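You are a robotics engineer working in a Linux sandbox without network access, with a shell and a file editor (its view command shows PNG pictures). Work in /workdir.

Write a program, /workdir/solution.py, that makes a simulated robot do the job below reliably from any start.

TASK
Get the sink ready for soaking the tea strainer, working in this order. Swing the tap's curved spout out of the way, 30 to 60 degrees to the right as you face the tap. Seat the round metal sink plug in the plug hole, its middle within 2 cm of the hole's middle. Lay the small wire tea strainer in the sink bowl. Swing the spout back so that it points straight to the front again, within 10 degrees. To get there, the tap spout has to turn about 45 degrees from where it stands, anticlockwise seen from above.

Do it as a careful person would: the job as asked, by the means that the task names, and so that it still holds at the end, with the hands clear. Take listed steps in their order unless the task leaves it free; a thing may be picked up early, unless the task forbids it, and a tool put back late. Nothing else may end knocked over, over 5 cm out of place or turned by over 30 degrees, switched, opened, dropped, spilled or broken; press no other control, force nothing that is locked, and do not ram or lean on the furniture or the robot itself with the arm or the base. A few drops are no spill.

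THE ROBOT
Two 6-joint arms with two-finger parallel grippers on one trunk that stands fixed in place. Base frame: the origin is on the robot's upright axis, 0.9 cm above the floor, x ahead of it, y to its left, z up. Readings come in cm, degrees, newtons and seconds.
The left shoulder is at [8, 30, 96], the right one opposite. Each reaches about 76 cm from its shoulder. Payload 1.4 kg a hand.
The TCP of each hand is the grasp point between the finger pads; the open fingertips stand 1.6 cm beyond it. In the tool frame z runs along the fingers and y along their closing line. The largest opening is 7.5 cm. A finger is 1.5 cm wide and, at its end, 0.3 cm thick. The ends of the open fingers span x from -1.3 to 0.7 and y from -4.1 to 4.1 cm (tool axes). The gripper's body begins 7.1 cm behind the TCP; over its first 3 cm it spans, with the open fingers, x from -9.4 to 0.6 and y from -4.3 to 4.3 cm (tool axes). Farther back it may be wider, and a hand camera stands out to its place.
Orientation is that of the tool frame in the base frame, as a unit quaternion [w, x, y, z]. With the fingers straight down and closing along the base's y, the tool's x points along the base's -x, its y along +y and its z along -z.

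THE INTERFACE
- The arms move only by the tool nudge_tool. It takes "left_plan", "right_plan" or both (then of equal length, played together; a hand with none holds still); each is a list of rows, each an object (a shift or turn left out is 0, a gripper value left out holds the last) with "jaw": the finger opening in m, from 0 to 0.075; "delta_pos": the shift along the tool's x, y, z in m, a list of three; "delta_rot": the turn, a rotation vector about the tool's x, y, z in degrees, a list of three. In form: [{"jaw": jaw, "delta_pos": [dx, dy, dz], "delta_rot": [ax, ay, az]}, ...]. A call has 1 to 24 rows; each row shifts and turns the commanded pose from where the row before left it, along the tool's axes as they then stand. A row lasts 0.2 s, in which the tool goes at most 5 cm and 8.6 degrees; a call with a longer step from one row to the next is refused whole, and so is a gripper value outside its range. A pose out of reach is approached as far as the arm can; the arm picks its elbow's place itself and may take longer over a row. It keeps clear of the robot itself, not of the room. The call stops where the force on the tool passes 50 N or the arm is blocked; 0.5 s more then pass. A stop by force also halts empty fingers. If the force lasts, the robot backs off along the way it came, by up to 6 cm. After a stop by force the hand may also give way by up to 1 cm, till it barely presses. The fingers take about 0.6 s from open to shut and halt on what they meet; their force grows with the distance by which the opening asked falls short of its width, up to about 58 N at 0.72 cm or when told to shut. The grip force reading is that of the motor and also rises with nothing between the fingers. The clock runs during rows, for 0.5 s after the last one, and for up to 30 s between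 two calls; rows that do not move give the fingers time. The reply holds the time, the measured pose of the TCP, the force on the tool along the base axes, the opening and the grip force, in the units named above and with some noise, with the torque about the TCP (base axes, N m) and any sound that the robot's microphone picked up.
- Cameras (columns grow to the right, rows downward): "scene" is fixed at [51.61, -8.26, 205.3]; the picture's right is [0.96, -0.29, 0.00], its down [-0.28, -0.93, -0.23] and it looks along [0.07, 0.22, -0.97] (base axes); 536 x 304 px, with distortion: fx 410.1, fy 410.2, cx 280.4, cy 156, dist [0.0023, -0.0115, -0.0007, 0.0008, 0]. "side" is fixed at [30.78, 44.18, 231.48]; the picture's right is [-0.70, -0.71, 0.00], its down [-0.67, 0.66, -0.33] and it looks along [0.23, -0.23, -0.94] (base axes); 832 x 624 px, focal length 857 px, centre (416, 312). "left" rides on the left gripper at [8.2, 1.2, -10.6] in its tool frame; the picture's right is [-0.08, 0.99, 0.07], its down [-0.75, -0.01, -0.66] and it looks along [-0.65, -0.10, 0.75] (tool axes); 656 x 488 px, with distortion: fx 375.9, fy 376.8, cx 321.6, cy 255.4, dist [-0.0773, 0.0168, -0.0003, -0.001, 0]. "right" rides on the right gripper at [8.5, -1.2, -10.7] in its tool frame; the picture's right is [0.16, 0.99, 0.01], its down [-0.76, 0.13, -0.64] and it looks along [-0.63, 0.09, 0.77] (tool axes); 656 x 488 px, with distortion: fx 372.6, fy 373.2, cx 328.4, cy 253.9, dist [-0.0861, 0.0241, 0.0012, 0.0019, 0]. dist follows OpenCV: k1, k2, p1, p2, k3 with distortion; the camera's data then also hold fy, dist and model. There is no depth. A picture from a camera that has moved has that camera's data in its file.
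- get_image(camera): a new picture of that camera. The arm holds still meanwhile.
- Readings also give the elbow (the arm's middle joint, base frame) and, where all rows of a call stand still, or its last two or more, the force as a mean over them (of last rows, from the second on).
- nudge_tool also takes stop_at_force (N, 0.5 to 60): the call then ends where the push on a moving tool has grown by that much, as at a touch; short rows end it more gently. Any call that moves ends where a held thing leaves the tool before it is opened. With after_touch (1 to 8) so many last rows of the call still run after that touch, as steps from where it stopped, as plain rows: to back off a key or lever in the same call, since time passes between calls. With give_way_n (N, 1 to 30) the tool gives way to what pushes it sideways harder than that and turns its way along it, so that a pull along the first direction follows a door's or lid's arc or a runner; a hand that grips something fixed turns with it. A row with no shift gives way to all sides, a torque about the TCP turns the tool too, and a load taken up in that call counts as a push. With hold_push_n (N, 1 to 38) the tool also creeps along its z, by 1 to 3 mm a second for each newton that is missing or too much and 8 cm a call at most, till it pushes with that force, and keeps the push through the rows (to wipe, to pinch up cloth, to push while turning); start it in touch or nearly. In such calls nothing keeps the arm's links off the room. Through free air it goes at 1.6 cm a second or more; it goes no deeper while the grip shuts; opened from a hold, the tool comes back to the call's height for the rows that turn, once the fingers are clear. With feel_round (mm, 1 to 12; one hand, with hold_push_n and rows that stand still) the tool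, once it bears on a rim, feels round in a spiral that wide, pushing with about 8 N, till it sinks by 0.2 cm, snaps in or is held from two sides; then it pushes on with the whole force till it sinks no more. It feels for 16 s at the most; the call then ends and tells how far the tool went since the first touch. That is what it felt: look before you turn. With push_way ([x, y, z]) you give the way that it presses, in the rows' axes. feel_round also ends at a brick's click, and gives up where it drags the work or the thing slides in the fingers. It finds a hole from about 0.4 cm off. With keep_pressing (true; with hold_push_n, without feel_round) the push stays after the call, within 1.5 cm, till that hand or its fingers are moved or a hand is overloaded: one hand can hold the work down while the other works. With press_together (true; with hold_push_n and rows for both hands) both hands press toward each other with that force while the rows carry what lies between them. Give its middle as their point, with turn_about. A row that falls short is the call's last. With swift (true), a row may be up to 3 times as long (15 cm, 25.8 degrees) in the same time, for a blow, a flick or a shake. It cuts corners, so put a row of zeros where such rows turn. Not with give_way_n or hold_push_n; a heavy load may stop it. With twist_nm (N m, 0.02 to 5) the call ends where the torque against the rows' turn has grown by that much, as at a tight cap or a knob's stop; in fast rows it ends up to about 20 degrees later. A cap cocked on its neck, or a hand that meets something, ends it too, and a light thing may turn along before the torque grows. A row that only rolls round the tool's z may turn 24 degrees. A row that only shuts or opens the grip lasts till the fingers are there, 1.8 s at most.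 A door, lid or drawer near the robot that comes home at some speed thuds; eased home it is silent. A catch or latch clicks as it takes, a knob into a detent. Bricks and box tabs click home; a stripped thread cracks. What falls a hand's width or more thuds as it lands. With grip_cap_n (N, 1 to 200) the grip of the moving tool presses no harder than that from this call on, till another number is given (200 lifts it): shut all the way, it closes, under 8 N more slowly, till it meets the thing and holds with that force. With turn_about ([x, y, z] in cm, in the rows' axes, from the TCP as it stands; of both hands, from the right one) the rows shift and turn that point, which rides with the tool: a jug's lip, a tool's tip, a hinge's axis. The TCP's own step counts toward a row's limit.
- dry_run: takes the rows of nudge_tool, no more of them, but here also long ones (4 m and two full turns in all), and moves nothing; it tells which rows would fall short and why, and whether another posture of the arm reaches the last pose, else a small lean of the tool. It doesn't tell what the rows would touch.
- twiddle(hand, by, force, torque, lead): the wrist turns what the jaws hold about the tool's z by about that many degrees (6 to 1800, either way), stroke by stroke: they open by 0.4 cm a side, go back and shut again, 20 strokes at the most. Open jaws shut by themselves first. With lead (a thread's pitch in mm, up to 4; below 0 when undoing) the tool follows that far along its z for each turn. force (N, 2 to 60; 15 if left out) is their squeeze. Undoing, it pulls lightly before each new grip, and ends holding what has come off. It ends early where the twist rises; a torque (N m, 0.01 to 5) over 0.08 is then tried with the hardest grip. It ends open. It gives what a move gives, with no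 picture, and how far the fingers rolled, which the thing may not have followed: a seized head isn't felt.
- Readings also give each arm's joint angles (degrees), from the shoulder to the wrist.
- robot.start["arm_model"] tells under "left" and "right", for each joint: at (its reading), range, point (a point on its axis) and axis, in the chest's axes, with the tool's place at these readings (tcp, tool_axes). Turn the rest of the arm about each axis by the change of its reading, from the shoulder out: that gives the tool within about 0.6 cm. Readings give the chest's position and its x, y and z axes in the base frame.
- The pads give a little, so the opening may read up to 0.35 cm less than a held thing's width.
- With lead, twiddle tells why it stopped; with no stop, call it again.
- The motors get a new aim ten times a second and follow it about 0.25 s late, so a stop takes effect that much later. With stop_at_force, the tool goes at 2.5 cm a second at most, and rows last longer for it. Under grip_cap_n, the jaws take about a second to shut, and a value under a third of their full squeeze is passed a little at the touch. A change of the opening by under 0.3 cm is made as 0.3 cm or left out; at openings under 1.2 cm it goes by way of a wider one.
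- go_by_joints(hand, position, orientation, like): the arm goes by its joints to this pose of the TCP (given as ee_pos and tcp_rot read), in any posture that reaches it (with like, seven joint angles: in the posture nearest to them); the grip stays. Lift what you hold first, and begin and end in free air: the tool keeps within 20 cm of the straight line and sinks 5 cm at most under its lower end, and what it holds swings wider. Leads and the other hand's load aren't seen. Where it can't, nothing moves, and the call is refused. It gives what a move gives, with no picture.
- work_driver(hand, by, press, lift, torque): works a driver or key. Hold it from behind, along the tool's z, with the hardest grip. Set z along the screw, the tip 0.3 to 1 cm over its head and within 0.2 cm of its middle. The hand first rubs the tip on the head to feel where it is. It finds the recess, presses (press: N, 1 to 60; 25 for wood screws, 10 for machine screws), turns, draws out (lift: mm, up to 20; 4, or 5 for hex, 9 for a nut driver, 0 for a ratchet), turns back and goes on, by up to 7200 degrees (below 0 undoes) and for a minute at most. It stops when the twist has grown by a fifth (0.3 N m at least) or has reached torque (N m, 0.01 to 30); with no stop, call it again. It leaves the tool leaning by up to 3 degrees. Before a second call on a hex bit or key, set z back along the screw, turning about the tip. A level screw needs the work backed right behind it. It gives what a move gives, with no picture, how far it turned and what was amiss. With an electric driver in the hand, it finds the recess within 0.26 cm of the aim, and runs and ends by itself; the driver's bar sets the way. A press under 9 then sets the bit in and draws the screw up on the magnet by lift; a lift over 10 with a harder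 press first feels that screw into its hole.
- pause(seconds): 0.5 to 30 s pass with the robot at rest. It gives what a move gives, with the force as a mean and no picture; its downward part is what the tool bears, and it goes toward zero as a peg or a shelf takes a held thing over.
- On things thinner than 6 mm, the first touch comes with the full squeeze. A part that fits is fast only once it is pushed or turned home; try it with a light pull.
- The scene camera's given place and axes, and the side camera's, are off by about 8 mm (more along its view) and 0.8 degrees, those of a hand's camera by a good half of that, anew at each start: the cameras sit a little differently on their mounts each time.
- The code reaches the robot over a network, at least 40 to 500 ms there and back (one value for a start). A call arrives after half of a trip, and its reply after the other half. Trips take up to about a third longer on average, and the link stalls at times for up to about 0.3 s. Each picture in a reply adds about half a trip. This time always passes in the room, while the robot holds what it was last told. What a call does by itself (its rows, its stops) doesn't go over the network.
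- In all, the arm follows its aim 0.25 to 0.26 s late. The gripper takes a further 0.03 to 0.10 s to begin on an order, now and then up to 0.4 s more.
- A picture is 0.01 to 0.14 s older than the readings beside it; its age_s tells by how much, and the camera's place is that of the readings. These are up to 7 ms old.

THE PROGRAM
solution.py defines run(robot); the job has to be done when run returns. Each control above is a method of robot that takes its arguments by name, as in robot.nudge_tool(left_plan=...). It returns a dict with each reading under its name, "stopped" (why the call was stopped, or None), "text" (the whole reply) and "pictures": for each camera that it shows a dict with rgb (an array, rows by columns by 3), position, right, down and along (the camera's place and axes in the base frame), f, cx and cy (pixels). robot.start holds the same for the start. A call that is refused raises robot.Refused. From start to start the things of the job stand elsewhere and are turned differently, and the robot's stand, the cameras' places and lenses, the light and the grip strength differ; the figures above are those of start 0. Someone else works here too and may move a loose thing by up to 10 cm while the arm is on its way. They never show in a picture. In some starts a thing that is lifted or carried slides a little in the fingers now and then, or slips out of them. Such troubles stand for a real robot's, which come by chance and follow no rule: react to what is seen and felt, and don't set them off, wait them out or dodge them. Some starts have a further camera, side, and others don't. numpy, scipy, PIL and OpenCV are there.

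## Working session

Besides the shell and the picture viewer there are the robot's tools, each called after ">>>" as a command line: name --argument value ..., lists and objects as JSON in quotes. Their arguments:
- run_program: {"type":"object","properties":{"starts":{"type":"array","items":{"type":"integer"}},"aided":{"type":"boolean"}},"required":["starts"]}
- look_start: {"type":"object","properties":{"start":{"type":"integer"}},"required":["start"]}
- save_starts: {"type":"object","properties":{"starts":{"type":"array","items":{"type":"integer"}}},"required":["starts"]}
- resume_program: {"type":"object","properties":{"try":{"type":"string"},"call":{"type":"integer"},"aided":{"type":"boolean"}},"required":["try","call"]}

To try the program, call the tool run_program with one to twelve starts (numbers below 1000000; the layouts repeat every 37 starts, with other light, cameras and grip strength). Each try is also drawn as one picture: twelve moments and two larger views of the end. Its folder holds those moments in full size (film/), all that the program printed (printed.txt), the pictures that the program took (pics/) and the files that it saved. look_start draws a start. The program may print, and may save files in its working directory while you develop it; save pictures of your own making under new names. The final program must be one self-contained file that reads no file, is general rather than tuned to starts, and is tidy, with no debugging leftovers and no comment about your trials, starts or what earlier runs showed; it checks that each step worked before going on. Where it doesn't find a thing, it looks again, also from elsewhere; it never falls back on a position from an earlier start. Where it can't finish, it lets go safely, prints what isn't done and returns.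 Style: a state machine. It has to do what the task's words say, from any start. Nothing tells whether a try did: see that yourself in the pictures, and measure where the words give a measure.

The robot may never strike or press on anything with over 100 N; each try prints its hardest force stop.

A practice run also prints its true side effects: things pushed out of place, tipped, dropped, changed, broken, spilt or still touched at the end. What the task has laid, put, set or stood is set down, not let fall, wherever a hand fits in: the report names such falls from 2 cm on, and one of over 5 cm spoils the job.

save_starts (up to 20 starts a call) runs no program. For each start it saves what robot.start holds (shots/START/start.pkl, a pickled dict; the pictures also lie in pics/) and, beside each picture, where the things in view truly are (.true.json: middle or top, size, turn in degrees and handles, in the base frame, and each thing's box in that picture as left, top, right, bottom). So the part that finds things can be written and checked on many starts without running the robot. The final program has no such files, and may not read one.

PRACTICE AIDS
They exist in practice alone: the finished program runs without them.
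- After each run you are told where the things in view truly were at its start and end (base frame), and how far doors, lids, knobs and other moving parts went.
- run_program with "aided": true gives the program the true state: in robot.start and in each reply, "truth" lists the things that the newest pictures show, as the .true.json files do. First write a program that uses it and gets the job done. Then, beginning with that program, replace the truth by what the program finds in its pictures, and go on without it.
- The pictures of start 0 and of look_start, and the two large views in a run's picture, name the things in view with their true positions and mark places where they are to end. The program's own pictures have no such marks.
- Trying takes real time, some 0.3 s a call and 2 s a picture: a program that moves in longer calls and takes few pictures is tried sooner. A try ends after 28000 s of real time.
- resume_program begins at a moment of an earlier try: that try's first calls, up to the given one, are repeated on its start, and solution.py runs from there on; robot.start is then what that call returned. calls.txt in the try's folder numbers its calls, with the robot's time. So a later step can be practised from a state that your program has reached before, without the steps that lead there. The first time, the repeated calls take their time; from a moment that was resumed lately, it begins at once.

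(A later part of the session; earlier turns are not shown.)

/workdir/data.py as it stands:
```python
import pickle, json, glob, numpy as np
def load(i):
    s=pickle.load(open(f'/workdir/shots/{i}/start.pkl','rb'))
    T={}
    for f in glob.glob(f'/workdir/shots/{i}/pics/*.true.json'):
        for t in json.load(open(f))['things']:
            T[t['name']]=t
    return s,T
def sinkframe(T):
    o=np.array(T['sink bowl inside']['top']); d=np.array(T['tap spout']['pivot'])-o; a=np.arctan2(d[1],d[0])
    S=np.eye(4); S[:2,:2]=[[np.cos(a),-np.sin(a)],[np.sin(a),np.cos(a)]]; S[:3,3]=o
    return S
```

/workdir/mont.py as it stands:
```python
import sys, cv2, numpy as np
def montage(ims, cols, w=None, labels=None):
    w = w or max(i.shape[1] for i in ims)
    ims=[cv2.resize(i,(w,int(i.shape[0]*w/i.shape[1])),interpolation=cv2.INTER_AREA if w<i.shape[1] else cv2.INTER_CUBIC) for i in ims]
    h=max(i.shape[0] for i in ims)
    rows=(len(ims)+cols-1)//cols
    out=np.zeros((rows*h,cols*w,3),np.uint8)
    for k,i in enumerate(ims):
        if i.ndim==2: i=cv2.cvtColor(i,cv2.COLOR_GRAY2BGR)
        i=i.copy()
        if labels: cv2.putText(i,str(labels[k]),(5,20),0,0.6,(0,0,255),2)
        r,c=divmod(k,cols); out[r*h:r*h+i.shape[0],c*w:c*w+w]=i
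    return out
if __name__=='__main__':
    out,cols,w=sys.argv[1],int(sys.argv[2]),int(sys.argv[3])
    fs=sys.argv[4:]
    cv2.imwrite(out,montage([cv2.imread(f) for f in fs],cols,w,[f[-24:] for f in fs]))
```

```bash
cd /workdir && cat src/g_plan.py src/x_dev.py
```

```text
# ---------------------------------------------------------------- choosing grips and places

WAY_IN = (1.0, 2.3)
HOVER = (2.5, 4.5)


@dataclass
class Grips:
    """Ways to take a thing: the tool's poses, the thing's frame in the shut hand, its width there, and the costs."""

    tools: np.ndarray
    held: np.ndarray
    widths: np.ndarray
    costs: np.ndarray


class Thing:
    """A loose thing of the job: where it was last seen, and what went wrong with it so far."""

    name, spheres = "", None

    def __init__(self, world):
        self.world, self.frame = world, None
        self.missed_at, self.failed_tools = None, []

    def put(self, frame):
        self.frame = frame
        self.world.loose[self.name] = placed_spheres(frame, self.spheres)

    def plan_place(self, arm, held, places):
        """The cost and the tool pose of the best of the places for the thing when it is held so."""
        tools = places[0] @ inverse(held)
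        costs = places[1] + arm.strain(tools, self.ignored)
        best = np.argsort(costs)[:100]
        costs = costs[best] + 0.5 * arm.strain(backed(tools[best], *WAY_IN), self.ignored)
        return costs.min(), tools[best[costs.argmin()]]

    def plan_grip(self, arm, places):
        """The cost and the index of the best grip from which the thing can also be put down."""
        grips = self.grips()
        tips = (grips.tools @ grid([0], (-2.4, 2.4), (-1, 1.2), [1]).T)[:, :3].transpose(0, 2, 1)
        crowding = np.maximum(1.5 - self.world.loose_distance(tips, self.ignored).min(1), 0)
        costs = (grips.costs + 2 * crowding ** 2 + self.distrust(grips.tools) + arm.strain(grips.tools, self.ignored)
                 + 0.5 * arm.strain(backed(grips.tools, HOVER[0], WAY_IN[1]), self.ignored))
        best = (np.inf, None)
        for k in best_apart(grips.held[:, :3].reshape(-1, 12), -costs, np.tile((0.15, 0.15, 0.15, 2.5), 3), 40):
            if costs[k] < best[0]:
                cost = costs[k] + self.plan_place(arm, grips.held[k], places)[0]
                best = (cost, k) if cost < best[0] else best
        return best

    def plan_drag(self, arm):
        """The cost and the tool pose with which the shut fingertips best draw the thing toward the arm."""
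        tip = self.hook(unit((arm.foot - self.frame[:3, 3]) * (1, 1, 0)))
        yaw, pitch, roll = np.radians(grid(np.arange(-20, 21, 5), np.arange(30, 71, 2), np.arange(-80, 81, 10))).T
        rots = attitude(bearing(tip - arm.foot) + yaw, pitch) @ turn(Z, roll)
        tools = pose(rots, tip - rots @ (0.3, 0, 1.5))
        costs = 4 * pitch ** 2 + roll ** 2 + self.distrust(tools) + arm.strain(tools, self.ignored, opening=0)
        return costs.min(), tools[costs.argmin()]

    def distrust(self, tools):
        return sum(4 * np.exp(-(((tools - failed) * (3, 3, 3, 0.3)) ** 2).sum((1, 2))) for failed in self.failed_tools)

    @property
    def ignored(self):
        return self.name, "left", "right"


class Plug(Thing):
    name, spheres = "plug", PLUG_SPHERES

    def off_hole(self):
        return np.linalg.norm(self.frame[:2, 3] - HOLE[:2])

    def refit(self, edges):
        middle, score = find_plug(edges, self.frame[:3, 3], 2)
        return pose(pos=middle) if score > 0.4 else None

    def hook(self, toward):
        return self.frame[:3, 3] + 2.1 * toward + 0.9 * Z

    def grips(self):
        """Grips of the knob."""
        yaw, pitch, lean = np.radians(grid(np.arange(-180, 180, 8), np.arange(-12, 61, 4), (-20, -10, 0, 10, 20))).T
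        held = inverse(pose(attitude(0 * yaw, pitch, lean), 2.6 * Z))
        return Grips(self.frame @ pose(turn(Z, yaw)) @ inverse(held), held, np.full(len(yaw), 2.0),
                     2 * (pitch - 0.2) ** 2 + 40 * lean ** 2)

    def places(self, other):
        """Frames in which the plug may be set down, and their costs: on the hole, or else on the way there."""
        share, yaw, tilt = grid((1, 0.7, 0.4), np.radians(np.arange(-180, 180, 6)), np.radians((-4, 0, 4))).T
        spots = HOLE + np.outer(1 - share, (self.frame[:3, 3] - HOLE) * (1, 1, 0)) + np.outer(np.abs(tilt), 2 * Z)
        return level_pose(*spots.T, yaw) @ pose(turn(Y, tilt)), 30 * (1 - share) + 1000 * tilt ** 2


class Strainer(Thing):
    name, spheres = "strainer", STRAINER_SPHERES

    def in_bowl(self):
        return self.frame[2, 3] < COUNTER / 2

    def lying(self):
        return UPRIGHT if self.frame[2, 2] > 0 else OVERTURNED

    def refit(self, edges):
        frame, score = fit_strainer(edges, self.frame, (0.5, 0.5, 0.3, 0.02, 0.01, 0.02))
        return frame if score > 0.33 else None

    def hook(self, toward):
        return self.frame[:3, 3] + 0.5 * toward - 1.8 * Z

    def grips(self):
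        parts = [self.handle_grips()] + ([self.rim_grips()] if self.lying() is UPRIGHT else [])
        return Grips(*map(np.concatenate, zip(*parts)))

    def handle_grips(self):
        """Grips across the handle. In a skew one the closing fingers turn the strainer square to themselves."""
        options = grid((-6, -8), (0, 180), np.arange(-20, 21, 10), np.arange(-10, 56, 5))
        along, (way, skew, pitch) = options[:, 0], np.radians(options[:, 1:].T)
        points = carry(self.frame, np.outer(along, X))
        points[:, 2] = np.maximum(points[:, 2], level_under(points) + 1.6 * np.cos(pitch) + 0.5 * np.sin(pitch) - 0.2)
        square = bearing(self.frame[:3, 0]) + way
        return (pose(attitude(square + skew, pitch), points), inverse(pose(attitude(square, pitch), points)) @ self.frame,
                np.full(len(way), 1.75), 2 * (pitch - 0.2) ** 2 + 8 * skew ** 2 + 0.1 * way - 0.1 * along)

    def rim_grips(self):
        """Pinches of the cup's rim, away from the handle."""
        around, side, pitch = np.radians(grid(np.arange(-120, 121, 10), (-90, 90), np.arange(0, 56, 5))).T
        points = carry(self.frame, 3.2 * turn(Z, around) @ X) - np.outer(0.5 * np.sin(pitch), Z)
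        tools = pose(attitude(bearing(self.frame[:3, 0]) + around + side, pitch), points)
        return tools, inverse(tools) @ self.frame, np.full(len(side), 0.5), 2 * (pitch - 0.2) ** 2 + 3 + np.cos(around)

    def places(self, other):
        return [np.concatenate(part) for part in zip(self.bowl_places(), self.relay_places(other))]

    def footprints(self, frames):
        return self.spheres[:, :3] @ frames[:, :3, :3].transpose(0, 2, 1) + frames[:, None, :3, 3]

    def bowl_places(self):
        """Frames in which it may be laid on the bowl's floor, clear of the walls and the plug, and their costs."""
        x, y, yaw = grid(np.arange(-12, 13, 2), np.arange(-16, 17, 2), np.radians(np.arange(-180, 180, 10))).T
        frames = level_pose(x, y, 0, yaw) @ self.lying()
        points = self.footprints(frames)
        free = np.minimum(-box_distance(points, (0, 0), (17, 21.5), 4), box_distance(points, HOLE[:2], (4, 4), 4))
        free = (free - self.spheres[:, 3]).min(1)
        frames, costs = frames[free > 1.2], 0.5 * np.maximum(3.5 - free[free > 1.2], 0) ** 2
        frames = (frames[:, None] @ pose(turn(Y, np.radians([-10, -5, 0, 8, 16])))).reshape(-1, 4, 4)
        frames[:, 2, 3] = -(frames[:, 2, :3] @ STRAINER_FEET.T).min(1)
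        return frames, (costs[:, None] + (5, 1, 0, 1, 5)).ravel()

    def relay_places(self, other):
        """Frames on the counter from which the other arm can take it on, and their costs."""
        x, y, yaw = grid(np.arange(-26, 8, 3), np.arange(-44, -8, 3), np.radians(np.arange(-180, 180, 15))).T
        frames = level_pose(x, y, COUNTER, yaw) @ self.lying()
        points = self.footprints(frames)
        on_top = np.minimum(box_distance(points, (0, 0), (19, 23.5), 5), points[..., 0] - FRONT - 2).min(1) > 1.5
        frames = frames[on_top & (self.world.loose_distance(points, self.ignored).min(1) > 3.5)]
        handles, heading = frames[:, :3, 3] - 6 * frames[:, :3, 0], bearing(frames[:, :3, 0])
        costs = np.min([other.strain(pose(attitude(heading + way, pitch), handles), self.ignored) + 0.3 * way + pitch
                        for way in (0, np.pi) for pitch in (0.35, 0.55, 0.75)], 0)
        usable = (costs < 6) & (not self.in_bowl())
        return frames[usable], costs[usable] + 8


def plan_swing(arm, first, last):
    """The cost and the tool poses of the best way to lead the spout by its mouth from one angle to another."""
    options = grid(np.radians(np.arange(-80, 81, 5)), np.radians(np.arange(50, 126, 5)), (1, 0.5, 0), (0.7, -0.3))
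    yaw, pitch, follow, depth = options.T
    ignored = ("spout", "left", "right")

    def tools(angle):
        mouth = spout_line(angle)[-1] + 2.7 * Z
        return backed(pose(attitude(yaw + follow * angle, pitch), mouth), -depth[:, None], 0)

    costs = (pitch - np.pi / 2) ** 2 + 1.5 * (1 - follow) + 3 * (0.7 - depth)
    for angle in (first, last):
        costs += (0.8 * (yaw - (1 - follow) * angle) ** 2 + arm.strain(tools(angle), ignored)
                  + arm.strain(backed(tools(angle), 7, 0), ignored))
    return costs.min(), [tools(angle)[costs.argmin()] for angle in np.linspace(first, last, 10)]


# ---- dev logging (never in the final program)
import pickle, time as _time, traceback, sys
np.set_printoptions(precision=1,suppress=True,linewidth=200)
_D=dict(T={},S=None,log=[],state='')
def _tr(rep):
    for x in rep.get('truth') or []: _D['T'][x['name']]=x
    T=_D['T']
    if _D['S'] is None and 'sink bowl inside' in T and 'tap spout' in T:
        o=np.array(T['sink bowl inside']['top']); d=np.array(T['tap spout']['pivot'])-o; _D['S']=pose(turn(Z,np.arctan2(d[1],d[0])),o)
class _R:
    def __init__(s,r): s.r=r; s.start=r.start; s.Refused=r.Refused; _tr(r.start)
    def get_image(s,camera):
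        rep=s.r.get_image(camera=camera); _tr(rep); _D['pic']=rep['pictures'][camera]; return rep
    def nudge_tool(s,**k):
        rep=s.r.nudge_tool(**k); _tr(rep); _D['n']=_D.get('n',0)+1; return rep
    def __getattr__(s,n): return getattr(s.r,n)
def _wrap(owner,name,after):
    f=owner[name] if isinstance(owner,dict) else getattr(owner,name)
    def g(*a,**k):
        r=None
        try: r=f(*a,**k); return r
        finally: after(r,*a,**k)
    owner.__setitem__(name,g) if isinstance(owner,dict) else setattr(owner,name,g)
def _desc(t):
    R=t[:3,:3]; return '%s y%.0f p%.0f l%.0f'%(t[:3,3],np.degrees(np.arctan2(-R[0,1],R[1,1])),np.degrees(np.arctan2(-R[2,0],-R[2,2])),np.degrees(np.arcsin(R[2,1])))
def _played(r,a,*x,**k):
    rep=a.reply; _D.setdefault('moves',[]).append(dict(h=a.side,aims=a.kin.solve(np.array(x[0]))[0],cmd=a.kin.solve(a.commanded)[0][0],q=a.joints,qm=a.kin.solve(a.measured)[0][0],F=a.force,T=rep[a.side+'_torque'],jaw=a.jaw,text=rep['text'])); who=[f.name for f in traceback.extract_stack() if f.name in('travel','settle','glide','set_jaw','release')]
    print('    ',who[0] if who else '',a.side[0],'t%.0f'%rep['time'],_desc(a.tool),'lag',a.commanded[:3,3]-a.measured[:3,3],'F',a.force.round(),'w',a.opening,rep[a.side+'_finger_force'],'cl%.1f'%a.clearance(a.joints[None],opening=4.5)[0],rep['stopped'] or '',*[l for l in rep['text'].split('\n') if not l.startswith(('left','right','time','chest'))])
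def _looked(r,a):
    if r is None: return
    _D['log'].append(dict(h=a.side,tag=_D['state'],pic=_D['pic'],true=a.tool,cam=a.camera,q=a.joints,w=a.opening,T=dict(_D['T']),S=_D['S'],s=r[1],found=[]))
    print('   look',len(_D['log'])-1,'%.2f'%r[1],_desc(a.tool))
def _found(kind):
    def f(r,*a,**k):
        if r is None or r[0] is None: return
        if kind=='fit' and any(f.name=='find_strainer' and f.lineno<_JOBLINE for f in traceback.extract_stack()): return
        T,S=_D['T'],_D['S']; v=r[0]; tr=''
        _D['log'][-1]['found'].append((kind,v,r[1]))
        try:
            if kind=='spout': v=np.degrees(v).round(1); tr=T['tap spout']['now']
            elif kind=='plug': tr=carry(inverse(S),T['plug']['centre'])-1.35*Z,T['plug']['tilt']
            else:
                v=carry(v,-4.75*X),round(np.degrees(bearing(v[:3,0]))),round(v[2,2]); t=T['tea strainer']
                tr=carry(inverse(S),t['centre'])+.4*Z,round(t['yaw']-np.degrees(bearing(S[:3,0]))),t['tilt']
        except Exception: pass
        print('   FOUND',kind,'%.2f'%r[1],v,'truth',tr)
    return f
_JOBLINE=Job.__init__.__code__.co_firstlineno
_wrap(Arm,'play',_played); _wrap(Arm,'look',_looked)
for _k,_n in (('spout','find_spout'),('plug','find_plug'),('fit','fit_strainer')): _wrap(globals(),_n,_found(_k))
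_wrap(globals(),'find_sink',lambda r,*a:print('   sink %.2f'%r[1]))
_wrap(Thing,'plan_grip',lambda r,t,a,*x,**k:r and print('   plan',a.side,'%.1f'%r[0],*((_desc(t.grips().tools[r[1]]),t.grips().widths[r[1]]) if r[1] is not None else '')))
_wrap(Thing,'plan_drag',lambda r,t,a:r and print('   drag',a.side,'%.1f'%r[0],_desc(r[1])))
_wrap(Job,'scan_for_strainer',_found('str'))
def _state(n):
    f=getattr(Job,n)
    def g(s): _D['state']=n; print('STATE',n); return f(s)
    g.__name__=n; setattr(Job,n,g)
for _s in State:
    if hasattr(Job,_s.name.lower()): _state(_s.name.lower())
_run=run
def run(robot):
    try: _run(_R(robot))
    except Exception as e:
        print('  '+traceback.format_exc()); print('CRASH',repr(e))
    finally:
        pickle.dump(_D['log'],open('log.pkl','wb')); pickle.dump(_D.get('moves'),open('moves.pkl','wb'))
_out=open('trace.txt','w'); _print=print
def print(*a):
    _print(*a,file=_out,flush=True)
    if not str(a[0]).startswith(('  ','STATE')): _print(*a)
```

```bash
cd /workdir && cat src/h_job.py
```

```text
# ---------------------------------------------------------------- the job

class State(Enum):
    FIND_SINK = auto()
    SWING_AWAY = auto()
    FIND_PLUG = auto()
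    TAKE_PLUG = auto()
    SEAT_PLUG = auto()
    FIND_STRAINER = auto()
    TAKE_STRAINER = auto()
    LAY_STRAINER = auto()
    CHECK_PLUG = auto()
    SWING_BACK = auto()
    DONE = auto()
    GIVE_UP = auto()


STEPS = ("swinging the spout away", "seating the plug", "laying the strainer in the bowl", "swinging the spout back")
AFTER_SETBACK = {State.TAKE_PLUG: State.FIND_PLUG, State.TAKE_STRAINER: State.FIND_STRAINER}
MOST_VISITS = 10
SINK_MARKS = np.r_[rounded_box((0, 0), (18, 22), 5, COUNTER, 10), grid((-2, 14), (-15, 0, 15), [0])]
TAP_MARKS = np.r_[grid([18], (-20, 0, 20), [COUNTER]), grid([10], (-25, 25), [COUNTER])]
FLOOR_SPOTS = grid((-14, -7, 0, 7, 14), (-18, -9, 0, 9, 18), [0])
COUNTER_SPOTS = grid((-20, -9, 2, 13), (-26, -35, -44, -53), [COUNTER + 2])


class Job:
    def __init__(self, robot):
        self.robot, self.world = robot, World()
        self.arms = [Arm(robot, side, self.world) for side in ("left", "right")]
        self.plug, self.strainer = Plug(self.world), Strainer(self.world)
        self.arm, self.oriented = None, set()
        self.held = None
        self.strainer_fell = False
        self.green, self.bottle_score = np.zeros(len(COUNTER_CELLS)), 0.45
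        self.visits, self.steps_done = Counter(), 0

    def run(self):
        state = State.FIND_SINK
        while state not in (State.DONE, State.GIVE_UP):
            self.visits[state] += 1
            if self.visits[state] > MOST_VISITS:
                state = State.GIVE_UP
            else:
                state = self.attempt(getattr(self, state.name.lower())) or AFTER_SETBACK.get(state, state)
        if self.arm:
            self.attempt(self.let_go)
            self.attempt(self.arm.park)
        print("Done." if state is State.DONE else "Not done: " + "; ".join(STEPS[self.steps_done:]) + ".")

    def attempt(self, action):
        try:
            return action()
        except (Setback, self.robot.Refused) as setback:
            print(f"Setback in {action.__name__}: {setback}")
            return None

    # ------------------------------------------------------------ states

    def find_sink(self):
        views = [self.fixed_view(camera) for camera in ("scene", "side") if camera in self.robot.start["pictures"]]
        if self.visits[State.FIND_SINK] > 2:
            views += [arm.look_out() for arm in self.arms]
        fits = []
        for view in views:
            sink, score = find_sink(view)
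            if score > 0.7:
                fits.append(sink)
                view.frame = inverse(sink) @ view.frame
                self.note_green(Edges(view), 1.0)
        if not fits:
            raise Setback("the sink is not to be seen")
        self.world.sink = between(fits[0], fits[-1], [0.5])[0]
        self.world.loose["trunk"] = placed_spheres(inverse(self.world.sink), grid([0], [0], (90, 105, 120), [14]))
        self.world.loose["bottle"] = grid((15, 22), np.arange(-60, -39, 5), COUNTER + np.arange(3, 20, 5), [4])
        return State.SWING_AWAY

    def swing_away(self):
        if not 35 <= self.measure_spout() <= 55:
            self.swing((45, 41, 38))
            return State.SWING_AWAY
        self.steps_done = 1
        return State.FIND_PLUG

    def find_plug(self):
        self.locate_plug()
        if self.plug.off_hole() > 0.8 + 0.1 * self.visits[State.SEAT_PLUG]:
            return State.TAKE_PLUG
        self.steps_done = 2
        return State.FIND_STRAINER

    def take_plug(self):
        return State.SEAT_PLUG if self.take(self.plug) else State.FIND_PLUG

    def seat_plug(self):
        self.set_down(self.plug, push=8)
        return State.FIND_PLUG

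    def find_strainer(self):
        self.locate_strainer()
        if not self.strainer.in_bowl() or (self.strainer_fell and self.visits[State.TAKE_STRAINER] < 5):
            return State.TAKE_STRAINER
        self.steps_done = 3
        return State.CHECK_PLUG

    def take_strainer(self):
        return State.LAY_STRAINER if self.take(self.strainer) else State.FIND_STRAINER

    def lay_strainer(self):
        self.strainer_fell = not self.set_down(self.strainer, push=3)
        return State.FIND_STRAINER

    def check_plug(self):
        self.locate_plug()
        if self.plug.off_hole() < 1.2 + 0.07 * self.visits[State.SEAT_PLUG]:
            return State.SWING_BACK
        self.steps_done = 1
        return State.TAKE_PLUG

    def swing_back(self):
        if abs(self.measure_spout()) <= 5:
            return State.DONE
        self.swing((0,))
        return State.SWING_BACK

    # ------------------------------------------------------------ the arms

    def other(self, arm):
        return self.arms[arm is self.arms[0]]

    def nearest(self, point):
        return min(self.arms, key=lambda arm: np.linalg.norm((arm.foot - point)[:2]) - 8 * (arm is self.arm))

    def use(self, arm):
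        """Frees the hands, gets the other arm out of the way, and has this one learn where it stands."""
        self.let_go()
        other = self.other(arm)
        if arm is not self.arm:
            arm.note_place()
            if other is self.arm or box_distance(other.tool[:3, 3], (0, -15), (-FRONT, 45)) < 0:
                other.park()
            other.note_place()
            self.arm = arm
        if arm.side not in self.oriented:
            if arm.inspect(SINK_MARKS, 45, -Z)[1] < 0.7:
                arm.shun_viewpoint()
                raise Setback(f"the {arm.side} hand does not see the sink")
            self.oriented.add(arm.side)
        return arm

    def let_go(self):
        """Lowers what the hand may hold onto the surface beneath, and takes the fingers off it."""
        arm = self.arm
        if arm and arm.way_out:
            if arm.holds():
                load = placed_spheres(arm.tool, arm.load)
                arm.settle(shifted(arm.tool, -(load[:, 2] - load[:, 3] - level_under(load)).min() * Z), 0.5)
            arm.release()

    # ------------------------------------------------------------ looking

    def fixed_view(self, camera):
        return View(self.robot.get_image(camera=camera)["pictures"][camera])

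    def note_green(self, edges, weight):
        self.green += weight * green_cells(edges)
        self.world.loose["sponge and brush"] = np.insert(COUNTER_CELLS[self.green > 0] - 0.7 * Z, 3, 1.8, axis=1)

    def measure_spout(self):
        line = spout_line(self.world.spout)
        arm = self.use(self.nearest(line[-1]))
        way = 3 * turn(Z, 0.5 * self.world.spout) @ X - 1.5 * Z
        angle, score = find_spout(arm.inspect(np.r_[line[12::3], TAP_MARKS], 34, way)[0])
        if score < 0.15:
            arm.shun_viewpoint()
            raise Setback("the spout is not to be seen")
        self.world.spout = angle
        return np.degrees(angle)

    def sweep(self, spots, scan, least):
        """Looks over an area from one viewpoint after another, and yields the frames that scan finds there."""
        unseen = spots
        for _ in range(3):
            arm = self.use(self.nearest(spots.mean(0)))
            edges, _ = arm.inspect(unseen, 36, -3 * Z)
            seen = (sample(edges.open, edges.view.project(unseen)) > 0.5) & in_sight(unseen, edges.view.frame[:3, 3])
            unseen = spots if seen.all() else unseen[~seen]
            arm.shun_viewpoint()
            frame, score = scan(edges)
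            if score > least:
                yield frame

    def confirm(self, thing, guess, scan, least):
        """Tells whether a close look at a guess shows the thing, and notes where."""
        points = carry(guess, thing.spheres[:, :3])
        arm = self.use(self.nearest(points.mean(0)))
        frame, score = scan(arm.inspect(np.r_[points, circle(6, 0, 6, points.mean(0))], 25, -3 * Z)[0])
        if score > least:
            thing.put(frame)
        else:
            arm.shun_viewpoint()
        return score > least

    def locate_plug(self):
        def scan(edges):
            middle, score = find_plug(edges)
            return pose(pos=middle), score

        known = [] if self.plug.frame is None else [self.plug.frame]
        guesses = chain(known, self.sweep(FLOOR_SPOTS, scan, 0.48))
        if not any(self.confirm(self.plug, guess, scan, 0.5) for guess in guesses):
            raise Setback("the plug is not to be seen")

    def locate_strainer(self):
        known = [] if self.strainer.frame is None else [self.strainer.frame]
        areas = [self.sweep(spots, self.scan_for_strainer, 0.36) for spots in (COUNTER_SPOTS, FLOOR_SPOTS)]
        guesses = chain(known, *(areas[::-1] if known and self.strainer.in_bowl() else areas))
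        if not any(self.confirm(self.strainer, guess, self.scan_for_strainer, 0.44) for guess in guesses):
            raise Setback("the strainer is not to be seen")

    def scan_for_strainer(self, edges):
        """Notes the other things on the counter; gives the strainer's likeliest frame and its score."""
        if edges.view.frame[2, 3] > COUNTER + 15:
            self.note_green(edges, 0.4)
            bottle, score = find_bottle(edges)
            if score > self.bottle_score:
                self.bottle_score = score
                self.world.loose["bottle"] = grid([bottle[0]], [bottle[1]], COUNTER + np.arange(2, 19, 2), [3.8])
        areas = (((-30, -64), (26, -8), COUNTER), ((-15, -19.5), (15, 19.5), 0))
        return max((find_strainer(edges, *area, lying) for area in areas for lying in (UPRIGHT, OVERTURNED)),
                   key=lambda fit: fit[1])

    # ------------------------------------------------------------ handling

    def swing(self, targets):
        """Leads the spout by its mouth to the first of the angles (degrees) that an arm reaches well."""
        plans = [(plan_swing(arm, self.world.spout, np.radians(target))[0] + 0.3 * abs(target - targets[0]), arm, target)
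                 for target in targets for arm in self.arms]
        cost, arm, target = min(plans, key=lambda plan: plan[0])
        if cost == np.inf:
            raise Setback("no arm reaches the spout")
        tools = plan_swing(self.use(arm), self.world.spout, np.radians(target))[1]
        arm.jaw = WIDE
        arm.travel(arm.postures(backed(tools[0], 7, 0))[0])
        arm.grasp(tools[0], (3.7, 0), 20)
        if not 1.2 < arm.opening < 3.5:
            raise Setback("the fingers missed the spout")
        try:
            arm.glide(*tools[1:], pace=1.0)
            arm.settle(tools[-1], 0.6)
        finally:
            self.world.spout = bearing(TAP - arm.tool[:3, 3])
        arm.release()

    def take(self, thing):
        """Grips a thing with the arm that does it best and tells so, or draws it nearer if it is out of reach."""
        plans = [(*thing.plan_grip(arm, thing.places(self.other(arm))), arm) for arm in self.arms]
        cost, choice, arm = min(plans, key=lambda plan: plan[0] - (plan[2] is self.arm))
        if cost == np.inf:
            self.drag(thing)
            return False
        self.use(arm).jaw = thing.grips().widths[choice] + 2.5
        arm.travel(arm.postures(backed(thing.grips().tools[choice], *HOVER))[0])
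        frame = thing.refit(arm.look()[0])
        if frame is not None:
            thing.put(frame)
        elif thing.missed_at is None or gap(thing.missed_at, thing.frame)[0] > 1.5:
            thing.missed_at = thing.frame
            raise Setback(f"the {thing.name} does not show where it was")
        grips = thing.grips()
        thing.failed_tools.append(grips.tools[choice])
        arm.grasp(grips.tools[choice], WAY_IN, 30)
        if arm.opening < 0.1 or abs(arm.opening - grips.widths[choice]) > 0.9:
            raise Setback(f"the fingers missed the {thing.name}")
        thing.failed_tools.pop()
        del self.world.loose[thing.name]
        self.held = grips.held[choice]
        arm.load = placed_spheres(self.held, thing.spheres)
        return True

    def drag(self, thing):
        arm = min(self.arms, key=lambda each: thing.plan_drag(each)[0])
        cost, tool = thing.plan_drag(self.use(arm))
        if cost == np.inf:
            raise Setback(f"no arm reaches the {thing.name}")
        pull = 7 * unit((arm.foot - tool[:3, 3]) * (1, 1, 0))
        arm.jaw = 0
        arm.travel(arm.postures(backed(tool, *HOVER))[0])
        frame = thing.refit(arm.look()[0])
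        if frame is not None:
            tool = shifted(tool, frame[:3, 3] - thing.frame[:3, 3])
        thing.failed_tools.append(tool)
        arm.grasp(tool, WAY_IN, 20)
        arm.glide(shifted(tool, pull), pace=0.7, push=4)
        thing.put(shifted(thing.frame, pull))
        arm.release()

    def set_down(self, thing, push):
        """Carries the held thing to its place, presses it lightly down and lets go; tells whether it was still held."""
        arm = self.arm
        if not arm.holds():
            frame = arm.tool @ self.held
            thing.put(shifted(frame, (level_under(frame[:3, 3]) + 1 - frame[2, 3]) * Z))
            arm.release()
            return False
        cost, place = thing.plan_place(arm, self.held, thing.places(self.other(arm)))
        if cost == np.inf:
            self.let_go()
            return False
        arm.glide(shifted(arm.tool, 2.5 * Z), pace=1.0)
        arm.travel(arm.postures(shifted(place, 2.5 * Z))[0], pace=2.0, margin=2.0)
        arm.look()
        arm.settle(shifted(place, 1.2 * Z), 0.3)
        arm.settle(place, 0.45, pace=0.5)
        arm.glide(arm.tool, push=push)
        kept = arm.holds()
        thing.put(arm.tool @ self.held)
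        arm.release()
        return kept


def run(robot):
    Job(robot).run()
```

```bash
cd /workdir && grep -c leant runs/015_*/trace.txt; grep -h leant runs/015_start{0,4,9,19,25}/trace.txt | cut -c1-260; echo; sed -n '/STATE find_plug/,/STATE find_strainer/p' runs/015_start0/trace.txt | cut -c1-200 | head -70
```

```text
runs/015_start0/trace.txt:0
runs/015_start19/trace.txt:0
runs/015_start25/trace.txt:0
runs/015_start3/trace.txt:30
runs/015_start4/trace.txt:0
runs/015_start9/trace.txt:0

STATE find_plug
     travel l t47 [-12.1   1.1  22.2] y30 p1 l-6 lag [-0.1  0.  -0.2] F [-10.   1.  -4.] w 7.49 0.0 cl9.5 
   look 3 0.78 [-11.7   1.   22.4] y30 p1 l-6
   FOUND plug 0.80 [  8.2 -10.5   0.1] truth (array([  8.3, -10.5,   0.1]), 0)
     travel l t54 [ 4.4 -6.  12. ] y-109 p10 l27 lag [-0.1 -0.3 -0.5] F [-7.  1.  0.] w 7.49 0.1 cl7.9 
   look 4 0.73 [ 4.4 -5.6 11.9] y-108 p9 l27
   FOUND plug 0.66 [  8.3 -10.   -0. ] truth (array([  8.3, -10.5,   0.1]), 0)
STATE take_plug
   plan left 0.9 [  8.3 -10.    2.6] y-20 p44 l0 2.0
   plan right inf
     travel l t59 [ 6.8 -9.3  9.6] y-20 p45 l0 lag [-0.1 -0.1 -0.8] F [ 2. -0.  2.] w 4.46 0.0 cl7.1 
   look 5 0.76 [ 6.7 -9.3  9.4] y-20 p45 l0
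   FOUND plug 0.60 [  8.3 -10.6  -0. ] truth (array([  8.3, -10.5,   0.1]), 0)
     settle l t63 [  7.7 -10.4   5.6] y-20 p44 l0 lag [-0.2 -0.1 -0.7] F [-8.  4.  2.] w 4.46 0.1 cl6.0 
     settle l t65 [  8.  -10.7   2.5] y-20 p44 l-0 lag [ 0.  -0.  -0.6] F [-8.  3.  2.] w 4.46 0.1 cl3.1 
     set_jaw l t68 [  8.1 -10.7   1.9] y-20 p43 l-0 lag [-0.1 -0.  -0. ] F [ 3. -2.  0.] w 0.0 44.7 cl2.5 
Setback in take_plug: the fingers missed the plug
STATE find_plug
     release l t70 [  7.9 -11.2   2.2] y-20 p43 l-1 lag [ 0.1  0.5 -0.3] F [-4. -0.  0.] w 4.46 0.1 cl2.8 
     release l t72 [  6.6 -10.3   7.4] y-20 p43 l-1 lag [0.1 0.1 1. ] F [ 8. -3. -2.] w 4.46 0.1 cl7.2 
     travel l t77 [ 4.1 -9.5 21.9] y-76 p-1 l57 lag [-0.1 -0.2  1.2] F [ 2.  0. -1.] w 7.45 0.1 cl4.7 
   look 6 0.77 [ 4.3 -9.7 21.9] y-76 p-2 l57
   FOUND plug 0.80 [13.1 -6.2  0.4] truth (array([13.4, -6.2,  0.1]), 0)
STATE take_plug
   plan left 9.2 [13.1 -6.2  3. ] y-20 p52 l6 2.0
   plan right inf
     travel l t83 [11.2 -5.7 10. ] y-20 p53 l6 lag [-0.   0.1 -0.9] F [-1. -1.  2.] w 4.46 0.0 cl5.1 
   look 7 0.81 [10.9 -6.1  9.9] y-20 p53 l6
   FOUND plug 0.46 [13.1 -6.2  0.1] truth (array([13.4, -6.2,  0.1]), 0)
     settle l t86 [12.3 -6.   5.3] y-20 p52 l6 lag [-0.1  0.2 -0.7] F [-9.  2.  2.] w 4.46 0.1 cl3.5 
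     settle l t88 [13.4 -6.3  2.7] y-20 p55 l6 lag [-0.7  0.4 -1.7] F [ 5. -1.  0.] w 4.46 0.0 cl0.2 
     settle l t89 [13.4 -6.1  2.7] y-20 p55 l6 lag [-0.8  0.3 -1.3] F [ 7. -1.  0.] w 4.46 0.0 cl0.3 
     set_jaw l t92 [13.1 -6.2  2.6] y-20 p54 l6 lag [-0.6  0.4 -1.2] F [-7.  1.  2.] w 2.05 27.5 cl0.5 
STATE seat_plug
     glide l t94 [12.1 -5.9  3.3] y-21 p51 l6 lag [0.6 0.2 1.9] F [15. -3. -5.] w 2.05 27.6 cl2.1 
     travel l t97 [ 2.6 -0.   3.8] y-40 p51 l5 lag [0.4 0.  1.3] F [ 8. -0. -4.] w 2.05 27.2 cl2.4 
   look 8 0.63 [ 2.9 -0.   3.7] y-40 p51 l5
     settle l t100 [2.8 0.  3.8] y-40 p52 l6 lag [ 0.6 -0.   1.4] F [ 5. -0. -4.] w 2.05 27.1 cl2.1 
     settle l t102 [ 2.7 -0.   2.2] y-40 p52 l6 lag [ 0.4 -0.   0.1] F [-3. -0.  1.] w 2.05 26.8 cl0.5 
     settle l t103 [3.  0.  2.5] y-40 p52 l6 lag [ 0.5 -0.   0.6] F [-4.  0.  0.] w 2.02 27.2 cl0.7 
     glide l t106 [2.9 0.  2.3] y-40 p52 l6 lag [ 0.6 -0.   0.8] F [-0.  0. -0.] w 2.02 26.9 cl0.6 
     release l t108 [3.  0.  2.3] y-40 p52 l6 lag [ 0.5 -0.1  0.7] F [-2.  0. -0.] w 4.54 0.0 cl0.6 
     release l t110 [1.7 0.9 7.6] y-40 p52 l6 lag [-0.1  0.1  0.6] F [ 5.  0. -2.] w 4.54 0.1 cl5.9 
STATE find_plug
     travel l t115 [-3.6  1.9 11. ] y-109 p-8 l25 lag [-0.1 -0.1  0.8] F [ 3. -0. -2.] w 7.49 0.2 cl3.9 
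   look 9 0.53 [-3.4  2.1 11.1] y-110 p-8 l25
   FOUND plug 0.72 [ 3.7 -0.1  0. ] truth (array([ 3.6, -0.3,  0.1]), 0)
STATE find_strainer
```

```bash
cd /workdir && for s in 4 9 19 25; do echo == $s; sed -n '/STATE find_plug/,/STATE find_strainer/p' runs/015_start$s/trace.txt | grep -E 'STATE|look|FOUND|set_jaw' | sed 's/truth (array(/T/; s/lag.*F/F/' | cut -c1-110 ; done
```

```text
== 4
STATE find_plug
   look 3 0.91 [-14.2  -5.2  51.8] y74 p-7 l-54
   FOUND plug 0.88 [ 8.9  6.5 -0.3] T[ 8.6,  6.7, -0.1]), 0)
   look 4 0.64 [ 9.5  1.3 19. ] y58 p22 l-50
   FOUND plug 0.63 [ 8.7  6.3 -0. ] T[ 8.6,  6.7, -0.1]), 0)
STATE take_plug
   look 5 0.84 [7.  6.6 9.6] y4 p49 l-1
   FOUND plug 0.64 [7.3 6.7 0.6] T[ 8.6,  6.7, -0.1]), 0)
     set_jaw l t61 [7.6 6.7 3.3] y4 p49 l0 F [-0.  0.  0.] w 1.94 28.1 cl2.1 
STATE seat_plug
   look 6 0.65 [2.9 0.2 4.3] y36 p47 l1
STATE find_plug
   look 7 0.54 [-1.4 -2.8 12.1] y-104 p-9 l19
   FOUND plug 0.63 [ 4.3  0.5 -0.1] T[ 4.1,  0.6, -0.1]), 0)
STATE take_plug
   look 8 0.64 [2.6 0.  8.7] y-4 p39 l0
   FOUND plug 0.53 [ 4.7  0.5 -0.6] T[ 4.1,  0.6, -0.1]), 0)
     set_jaw l t104 [5.3 0.4 2.3] y-4 p41 l-0 F [-8.  1.  1.] w 1.84 27.8 cl2.9 
STATE seat_plug
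   look 9 0.53 [ 2.6 -0.3  3.7] y-18 p38 l-0
STATE find_plug
   look 10 0.59 [ 2.8  0.9 17.5] y48 p9 l-41
   FOUND plug 0.57 [ 1.8  0.5 -0.2] T[ 2. ,  0.3, -0.1]), 0)
STATE take_plug
   look 11 0.64 [ 0.7 -0.5  9.1] y36 p44 l-1
   FOUND plug 0.55 [ 1.4 -0.1  0.2] T[ 2. ,  0.3, -0.1]), 0)
     set_jaw l t134 [ 1.7 -0.4  2.9] y36 p44 l0 F [-6. -0.  2.] w 1.99 28.2 cl2.8 
STATE seat_plug
   look 12 0.76 [ 2.7 -0.8  5.1] y30 p44 l0
STATE find_plug
   look 13 0.52 [ 1.8 -1.9 14.9] y-76 p8 l30
   FOUND plug 0.64 [ 4.   0.3 -0.2] T[ 3.9,  0.5, -0.1]), 0)
STATE find_strainer
== 9
STATE find_plug
   look 3 0.82 [-6.5 -4.4 29.3] y-112 p-33 l29
   FOUND plug 0.66 [10.8  7.8 -0.1] T[11.2,  7.7, -0.1]), 0)
   look 4 0.73 [ 5.8  7.1 19.4] y-81 p7 l39
   FOUND plug 0.73 [11.3  7.6 -0. ] T[11.2,  7.7, -0.1]), 0)
STATE take_plug
   look 5 0.80 [8.8 7.1 9.2] y-5 p49 l7
   FOUND plug 0.67 [11.2  7.8 -0. ] T[11.2,  7.7, -0.1]), 0)
     set_jaw l t62 [11.2  7.8  2.8] y-4 p50 l7 F [6. 0. 1.] w 1.98 27.1 cl2.3 
STATE seat_plug
   look 6 0.71 [ 3.  -0.3  3.9] y-58 p48 l5
STATE find_plug
   look 7 0.45 [ 3.7  3.5 12.7] y-70 p17 l30
   FOUND plug 0.58 [3.  0.2 0.1] T[ 3.2, -0. ,  0.1]), 2)
STATE find_strainer
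== 19
STATE find_plug
   look 3 0.81 [-18.9  -2.6  36.5] y82 p-15 l-24
   FOUND plug 0.91 [-4.2  3.9  0.1] T[-4. ,  3.8, -0. ]), 0)
   look 4 0.81 [ 3.6  6.4 13.7] y101 p-10 l-16
   FOUND plug 0.93 [-4.   3.8 -0. ] T[-4. ,  3.8, -0. ]), 0)
STATE take_plug
   look 5 0.82 [-4.1  3.   8.9] y76 p24 l0
   FOUND plug 0.55 [-3.9  4.  -0.1] T[-4. ,  3.8, -0. ]), 0)
     set_jaw l t62 [-4.   4.   2.3] y76 p24 l0 F [-2. -2.  1.] w 2.01 27.9 cl4.8 
STATE seat_plug
   look 6 0.62 [ 2.9 -0.3  5.5] y-42 p24 l-0
STATE find_plug
   look 7 0.53 [-2.9 -1.1 12.3] y-62 p7 l18
   FOUND plug 0.63 [ 2.8 -0.3 -0.1] T[ 3. , -0.1,  0.1]), 0)
STATE find_strainer
== 25
STATE find_plug
   look 3 0.87 [-7.1  3.8 28.2] y74 p-26 l-31
   FOUND plug 0.40 [ 14.  -18.1  -0.2] T[ 1.9, 14.8, -0.1]), 0)
   look 4 0.76 [-11.1   6.9  23.8] y-31 p5 l4
   FOUND plug 0.78 [ 1.8 14.9  0.1] T[ 1.9, 14.8, -0.1]), 0)
   look 5 0.58 [-2.2 12.2 13. ] y-76 p-3 l9
   FOUND plug 0.79 [ 2.1 14.8 -0.2] T[ 1.9, 14.8, -0.1]), 0)
STATE take_plug
   look 6 0.71 [ 0.9 12.4  8.9] y68 p36 l-1
   FOUND plug 0.72 [ 2.2 15.2  0. ] T[ 1.9, 14.8, -0.1]), 0)
     set_jaw l t80 [ 2.3 15.1  2.7] y68 p36 l-0 F [ 6.  1. -1.] w 1.92 30.8 cl1.7 
STATE seat_plug
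   look 7 0.50 [3.2 1.1 3.9] y-29 p35 l-1
STATE find_plug
   look 8 0.48 [-2.  -1.9 12.1] y-59 p2 l26
   FOUND plug 0.72 [ 3.3 -0.  -0.1] T[ 3.2,  0.1, -0.1]), 0)
STATE find_strainer
```

```bash
cd /workdir && cat dev.py; cat t15.py; cat t12.py
```

```text
import sys,glob,pickle,time
exec(''.join(open(f).read() for f in sorted(glob.glob('/workdir/src/[a-w]_*.py'))))
from data import load,sinkframe
from mont import montage
np.set_printoptions(precision=2,suppress=True,linewidth=200)
def toolof(s,h):
    return pose(Rotation.from_quat(s[h+'_tcp_rot'],scalar_first=True).as_matrix(),s[h+'_ee_pos'])
def draw(v,sets,k=1,box=None,gamma=1):
    im=v.rgb[:,:,::-1]; im=(255*(im/255.)**gamma).astype(np.uint8)
    x0,y0=0,0
    if box is not None:
        x0,y0,x1,y1=[int(b) for b in box]
        im=cv2.warpAffine(im,np.float32([[1,0,-x0],[0,1,-y0]]),(x1-x0,y1-y0))
    im=cv2.resize(im,None,fx=k,fy=k,interpolation=cv2.INTER_CUBIC)
    for pts,col in sets:
        for u in v.project(np.asarray(pts)[:,:3]):
            cv2.circle(im,tuple(np.round(((u-[x0,y0]+.5)*k-.5)*4).astype(int).tolist()),3,col,-1,16,2)
    return im
def runlog(name):
    return pickle.load(open(sorted(glob.glob('/workdir/runs/*'+name+'*'))[-1]+'/log.pkl','rb'))
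_logs={}
def getv(r,key='true'):
    global _logs
    if r['d'] not in _logs: _logs={r['d']:pickle.load(open(r['d']+'/log.pkl','rb'))}
    l=_logs[r['d']][r['n']]; v=View(l['pic']); v.frame=r[key]@r['cam']; return v,l
def ortho(v,x0,x1,y0,y1,z,k=10):
    xs=np.arange(x1,x0,-1/k); ys=np.arange(y1,y0,-1/k)
    P=np.stack(np.broadcast_arrays(xs[:,None],ys[None],z),-1)
    return cv2.remap(v.rgb[:,:,::-1].copy(),np.float32(v.project(P)),None,cv2.INTER_CUBIC)
from dev import *
ims=[]
for r in ('007_start21','008_start21','008_start5','008_start24'):
    L=runlog(r); last=None
    for i,l in enumerate(L):
        p=l['T'].get('plug')
        if p and (p['centre'],p['tilt'])!=last:
            last=(p['centre'],p['tilt']); print(r,i,{k:v for k,v in p.items() if k not in('box','name')},carry(inverse(l['S']),p['centre']))
print(L[0]['T']['kitchen sink plug hole'])
for i in (4,5,6,7,13):
    l=L[i]; v=View(l['pic']); v.frame=l['true']@l['cam']
    c=v.project(carry(inverse(l['S']),l['T']['plug']['centre'])); ims.append(draw(v,[],3,(*(c-70),*(c+70)),0.7))
l=L[4]; v=View(l['pic']); v.frame=l['true']@l['cam'];c=v.project(HOLE); ims.append(draw(v,[],3,(*(c-70),*(c+70)),0.7))
cv2.imwrite('tmp/m.png',montage(ims,3))
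from dev import *
from multiprocessing import Pool
import dev; dev.fit_camera=lambda p,c,o:c
class F: pass
def desc(t):
    R=t[:3,:3]; return 'p%.0f l%.0f'%(np.degrees(np.arccos(-R[2,2])),np.degrees(np.arcsin(R[2,1])))
def plan(th,A):
    txt=''; cs=[]
    for a,o in (A,A[::-1]):
        pl=th.places(o); c,k=th.plan_grip(a,pl); g=th.grips(); cs.append(c)
        if k is not None:
            P=th.plan_place(a,g.held[k],pl)[1]@g.held[k]
            txt+=' %s%.1f %s w%.1f'%(a.side[0].upper(),c,desc(g.tools[k]),g.widths[k])+(' RELAY' if (P[2,3]>10 or th.name=='plug' and np.linalg.norm(P[:2,3]-HOLE[:2])>.1) else '')
    if min(cs)>12:
        for a in A: c,t=th.plan_drag(a); txt+=' drag %.1f %s'%(c,desc(t)) if c<np.inf else ''
    return txt
def one(i):
    s,T=load(i); w=World(); w.sink=S=sinkframe(T); f=F(); f.start=s; txt='%2d'%i; t0=time.time()
    A=[Arm(f,h,w) for h in('left','right')]
    txt+=' sw %.1f'%min(plan_swing(a,0,np.radians(45))[0] for a in A); w.spout=np.radians(45)
    p=Plug(w); p.put(pose(pos=carry(inverse(S),T['plug']['centre'])*[1,1,0])); txt+=' |'+plan(p,A); p.put(pose(pos=HOLE))
    t=T['tea strainer']; G=inverse(S)@pose(turn(Z,np.radians(t['yaw'])),t['centre']); G[2,3]=17
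    st=Strainer(w); st.put(G@pose(pos=(4.6,0,0))@UPRIGHT); txt+=' |'+plan(st,A)
    return txt+' %.0fs'%(time.time()-t0)
if __name__=='__main__': print('\n'.join(Pool(2).map(one,[int(a) for a in sys.argv[1:]] or range(37),1)))
```

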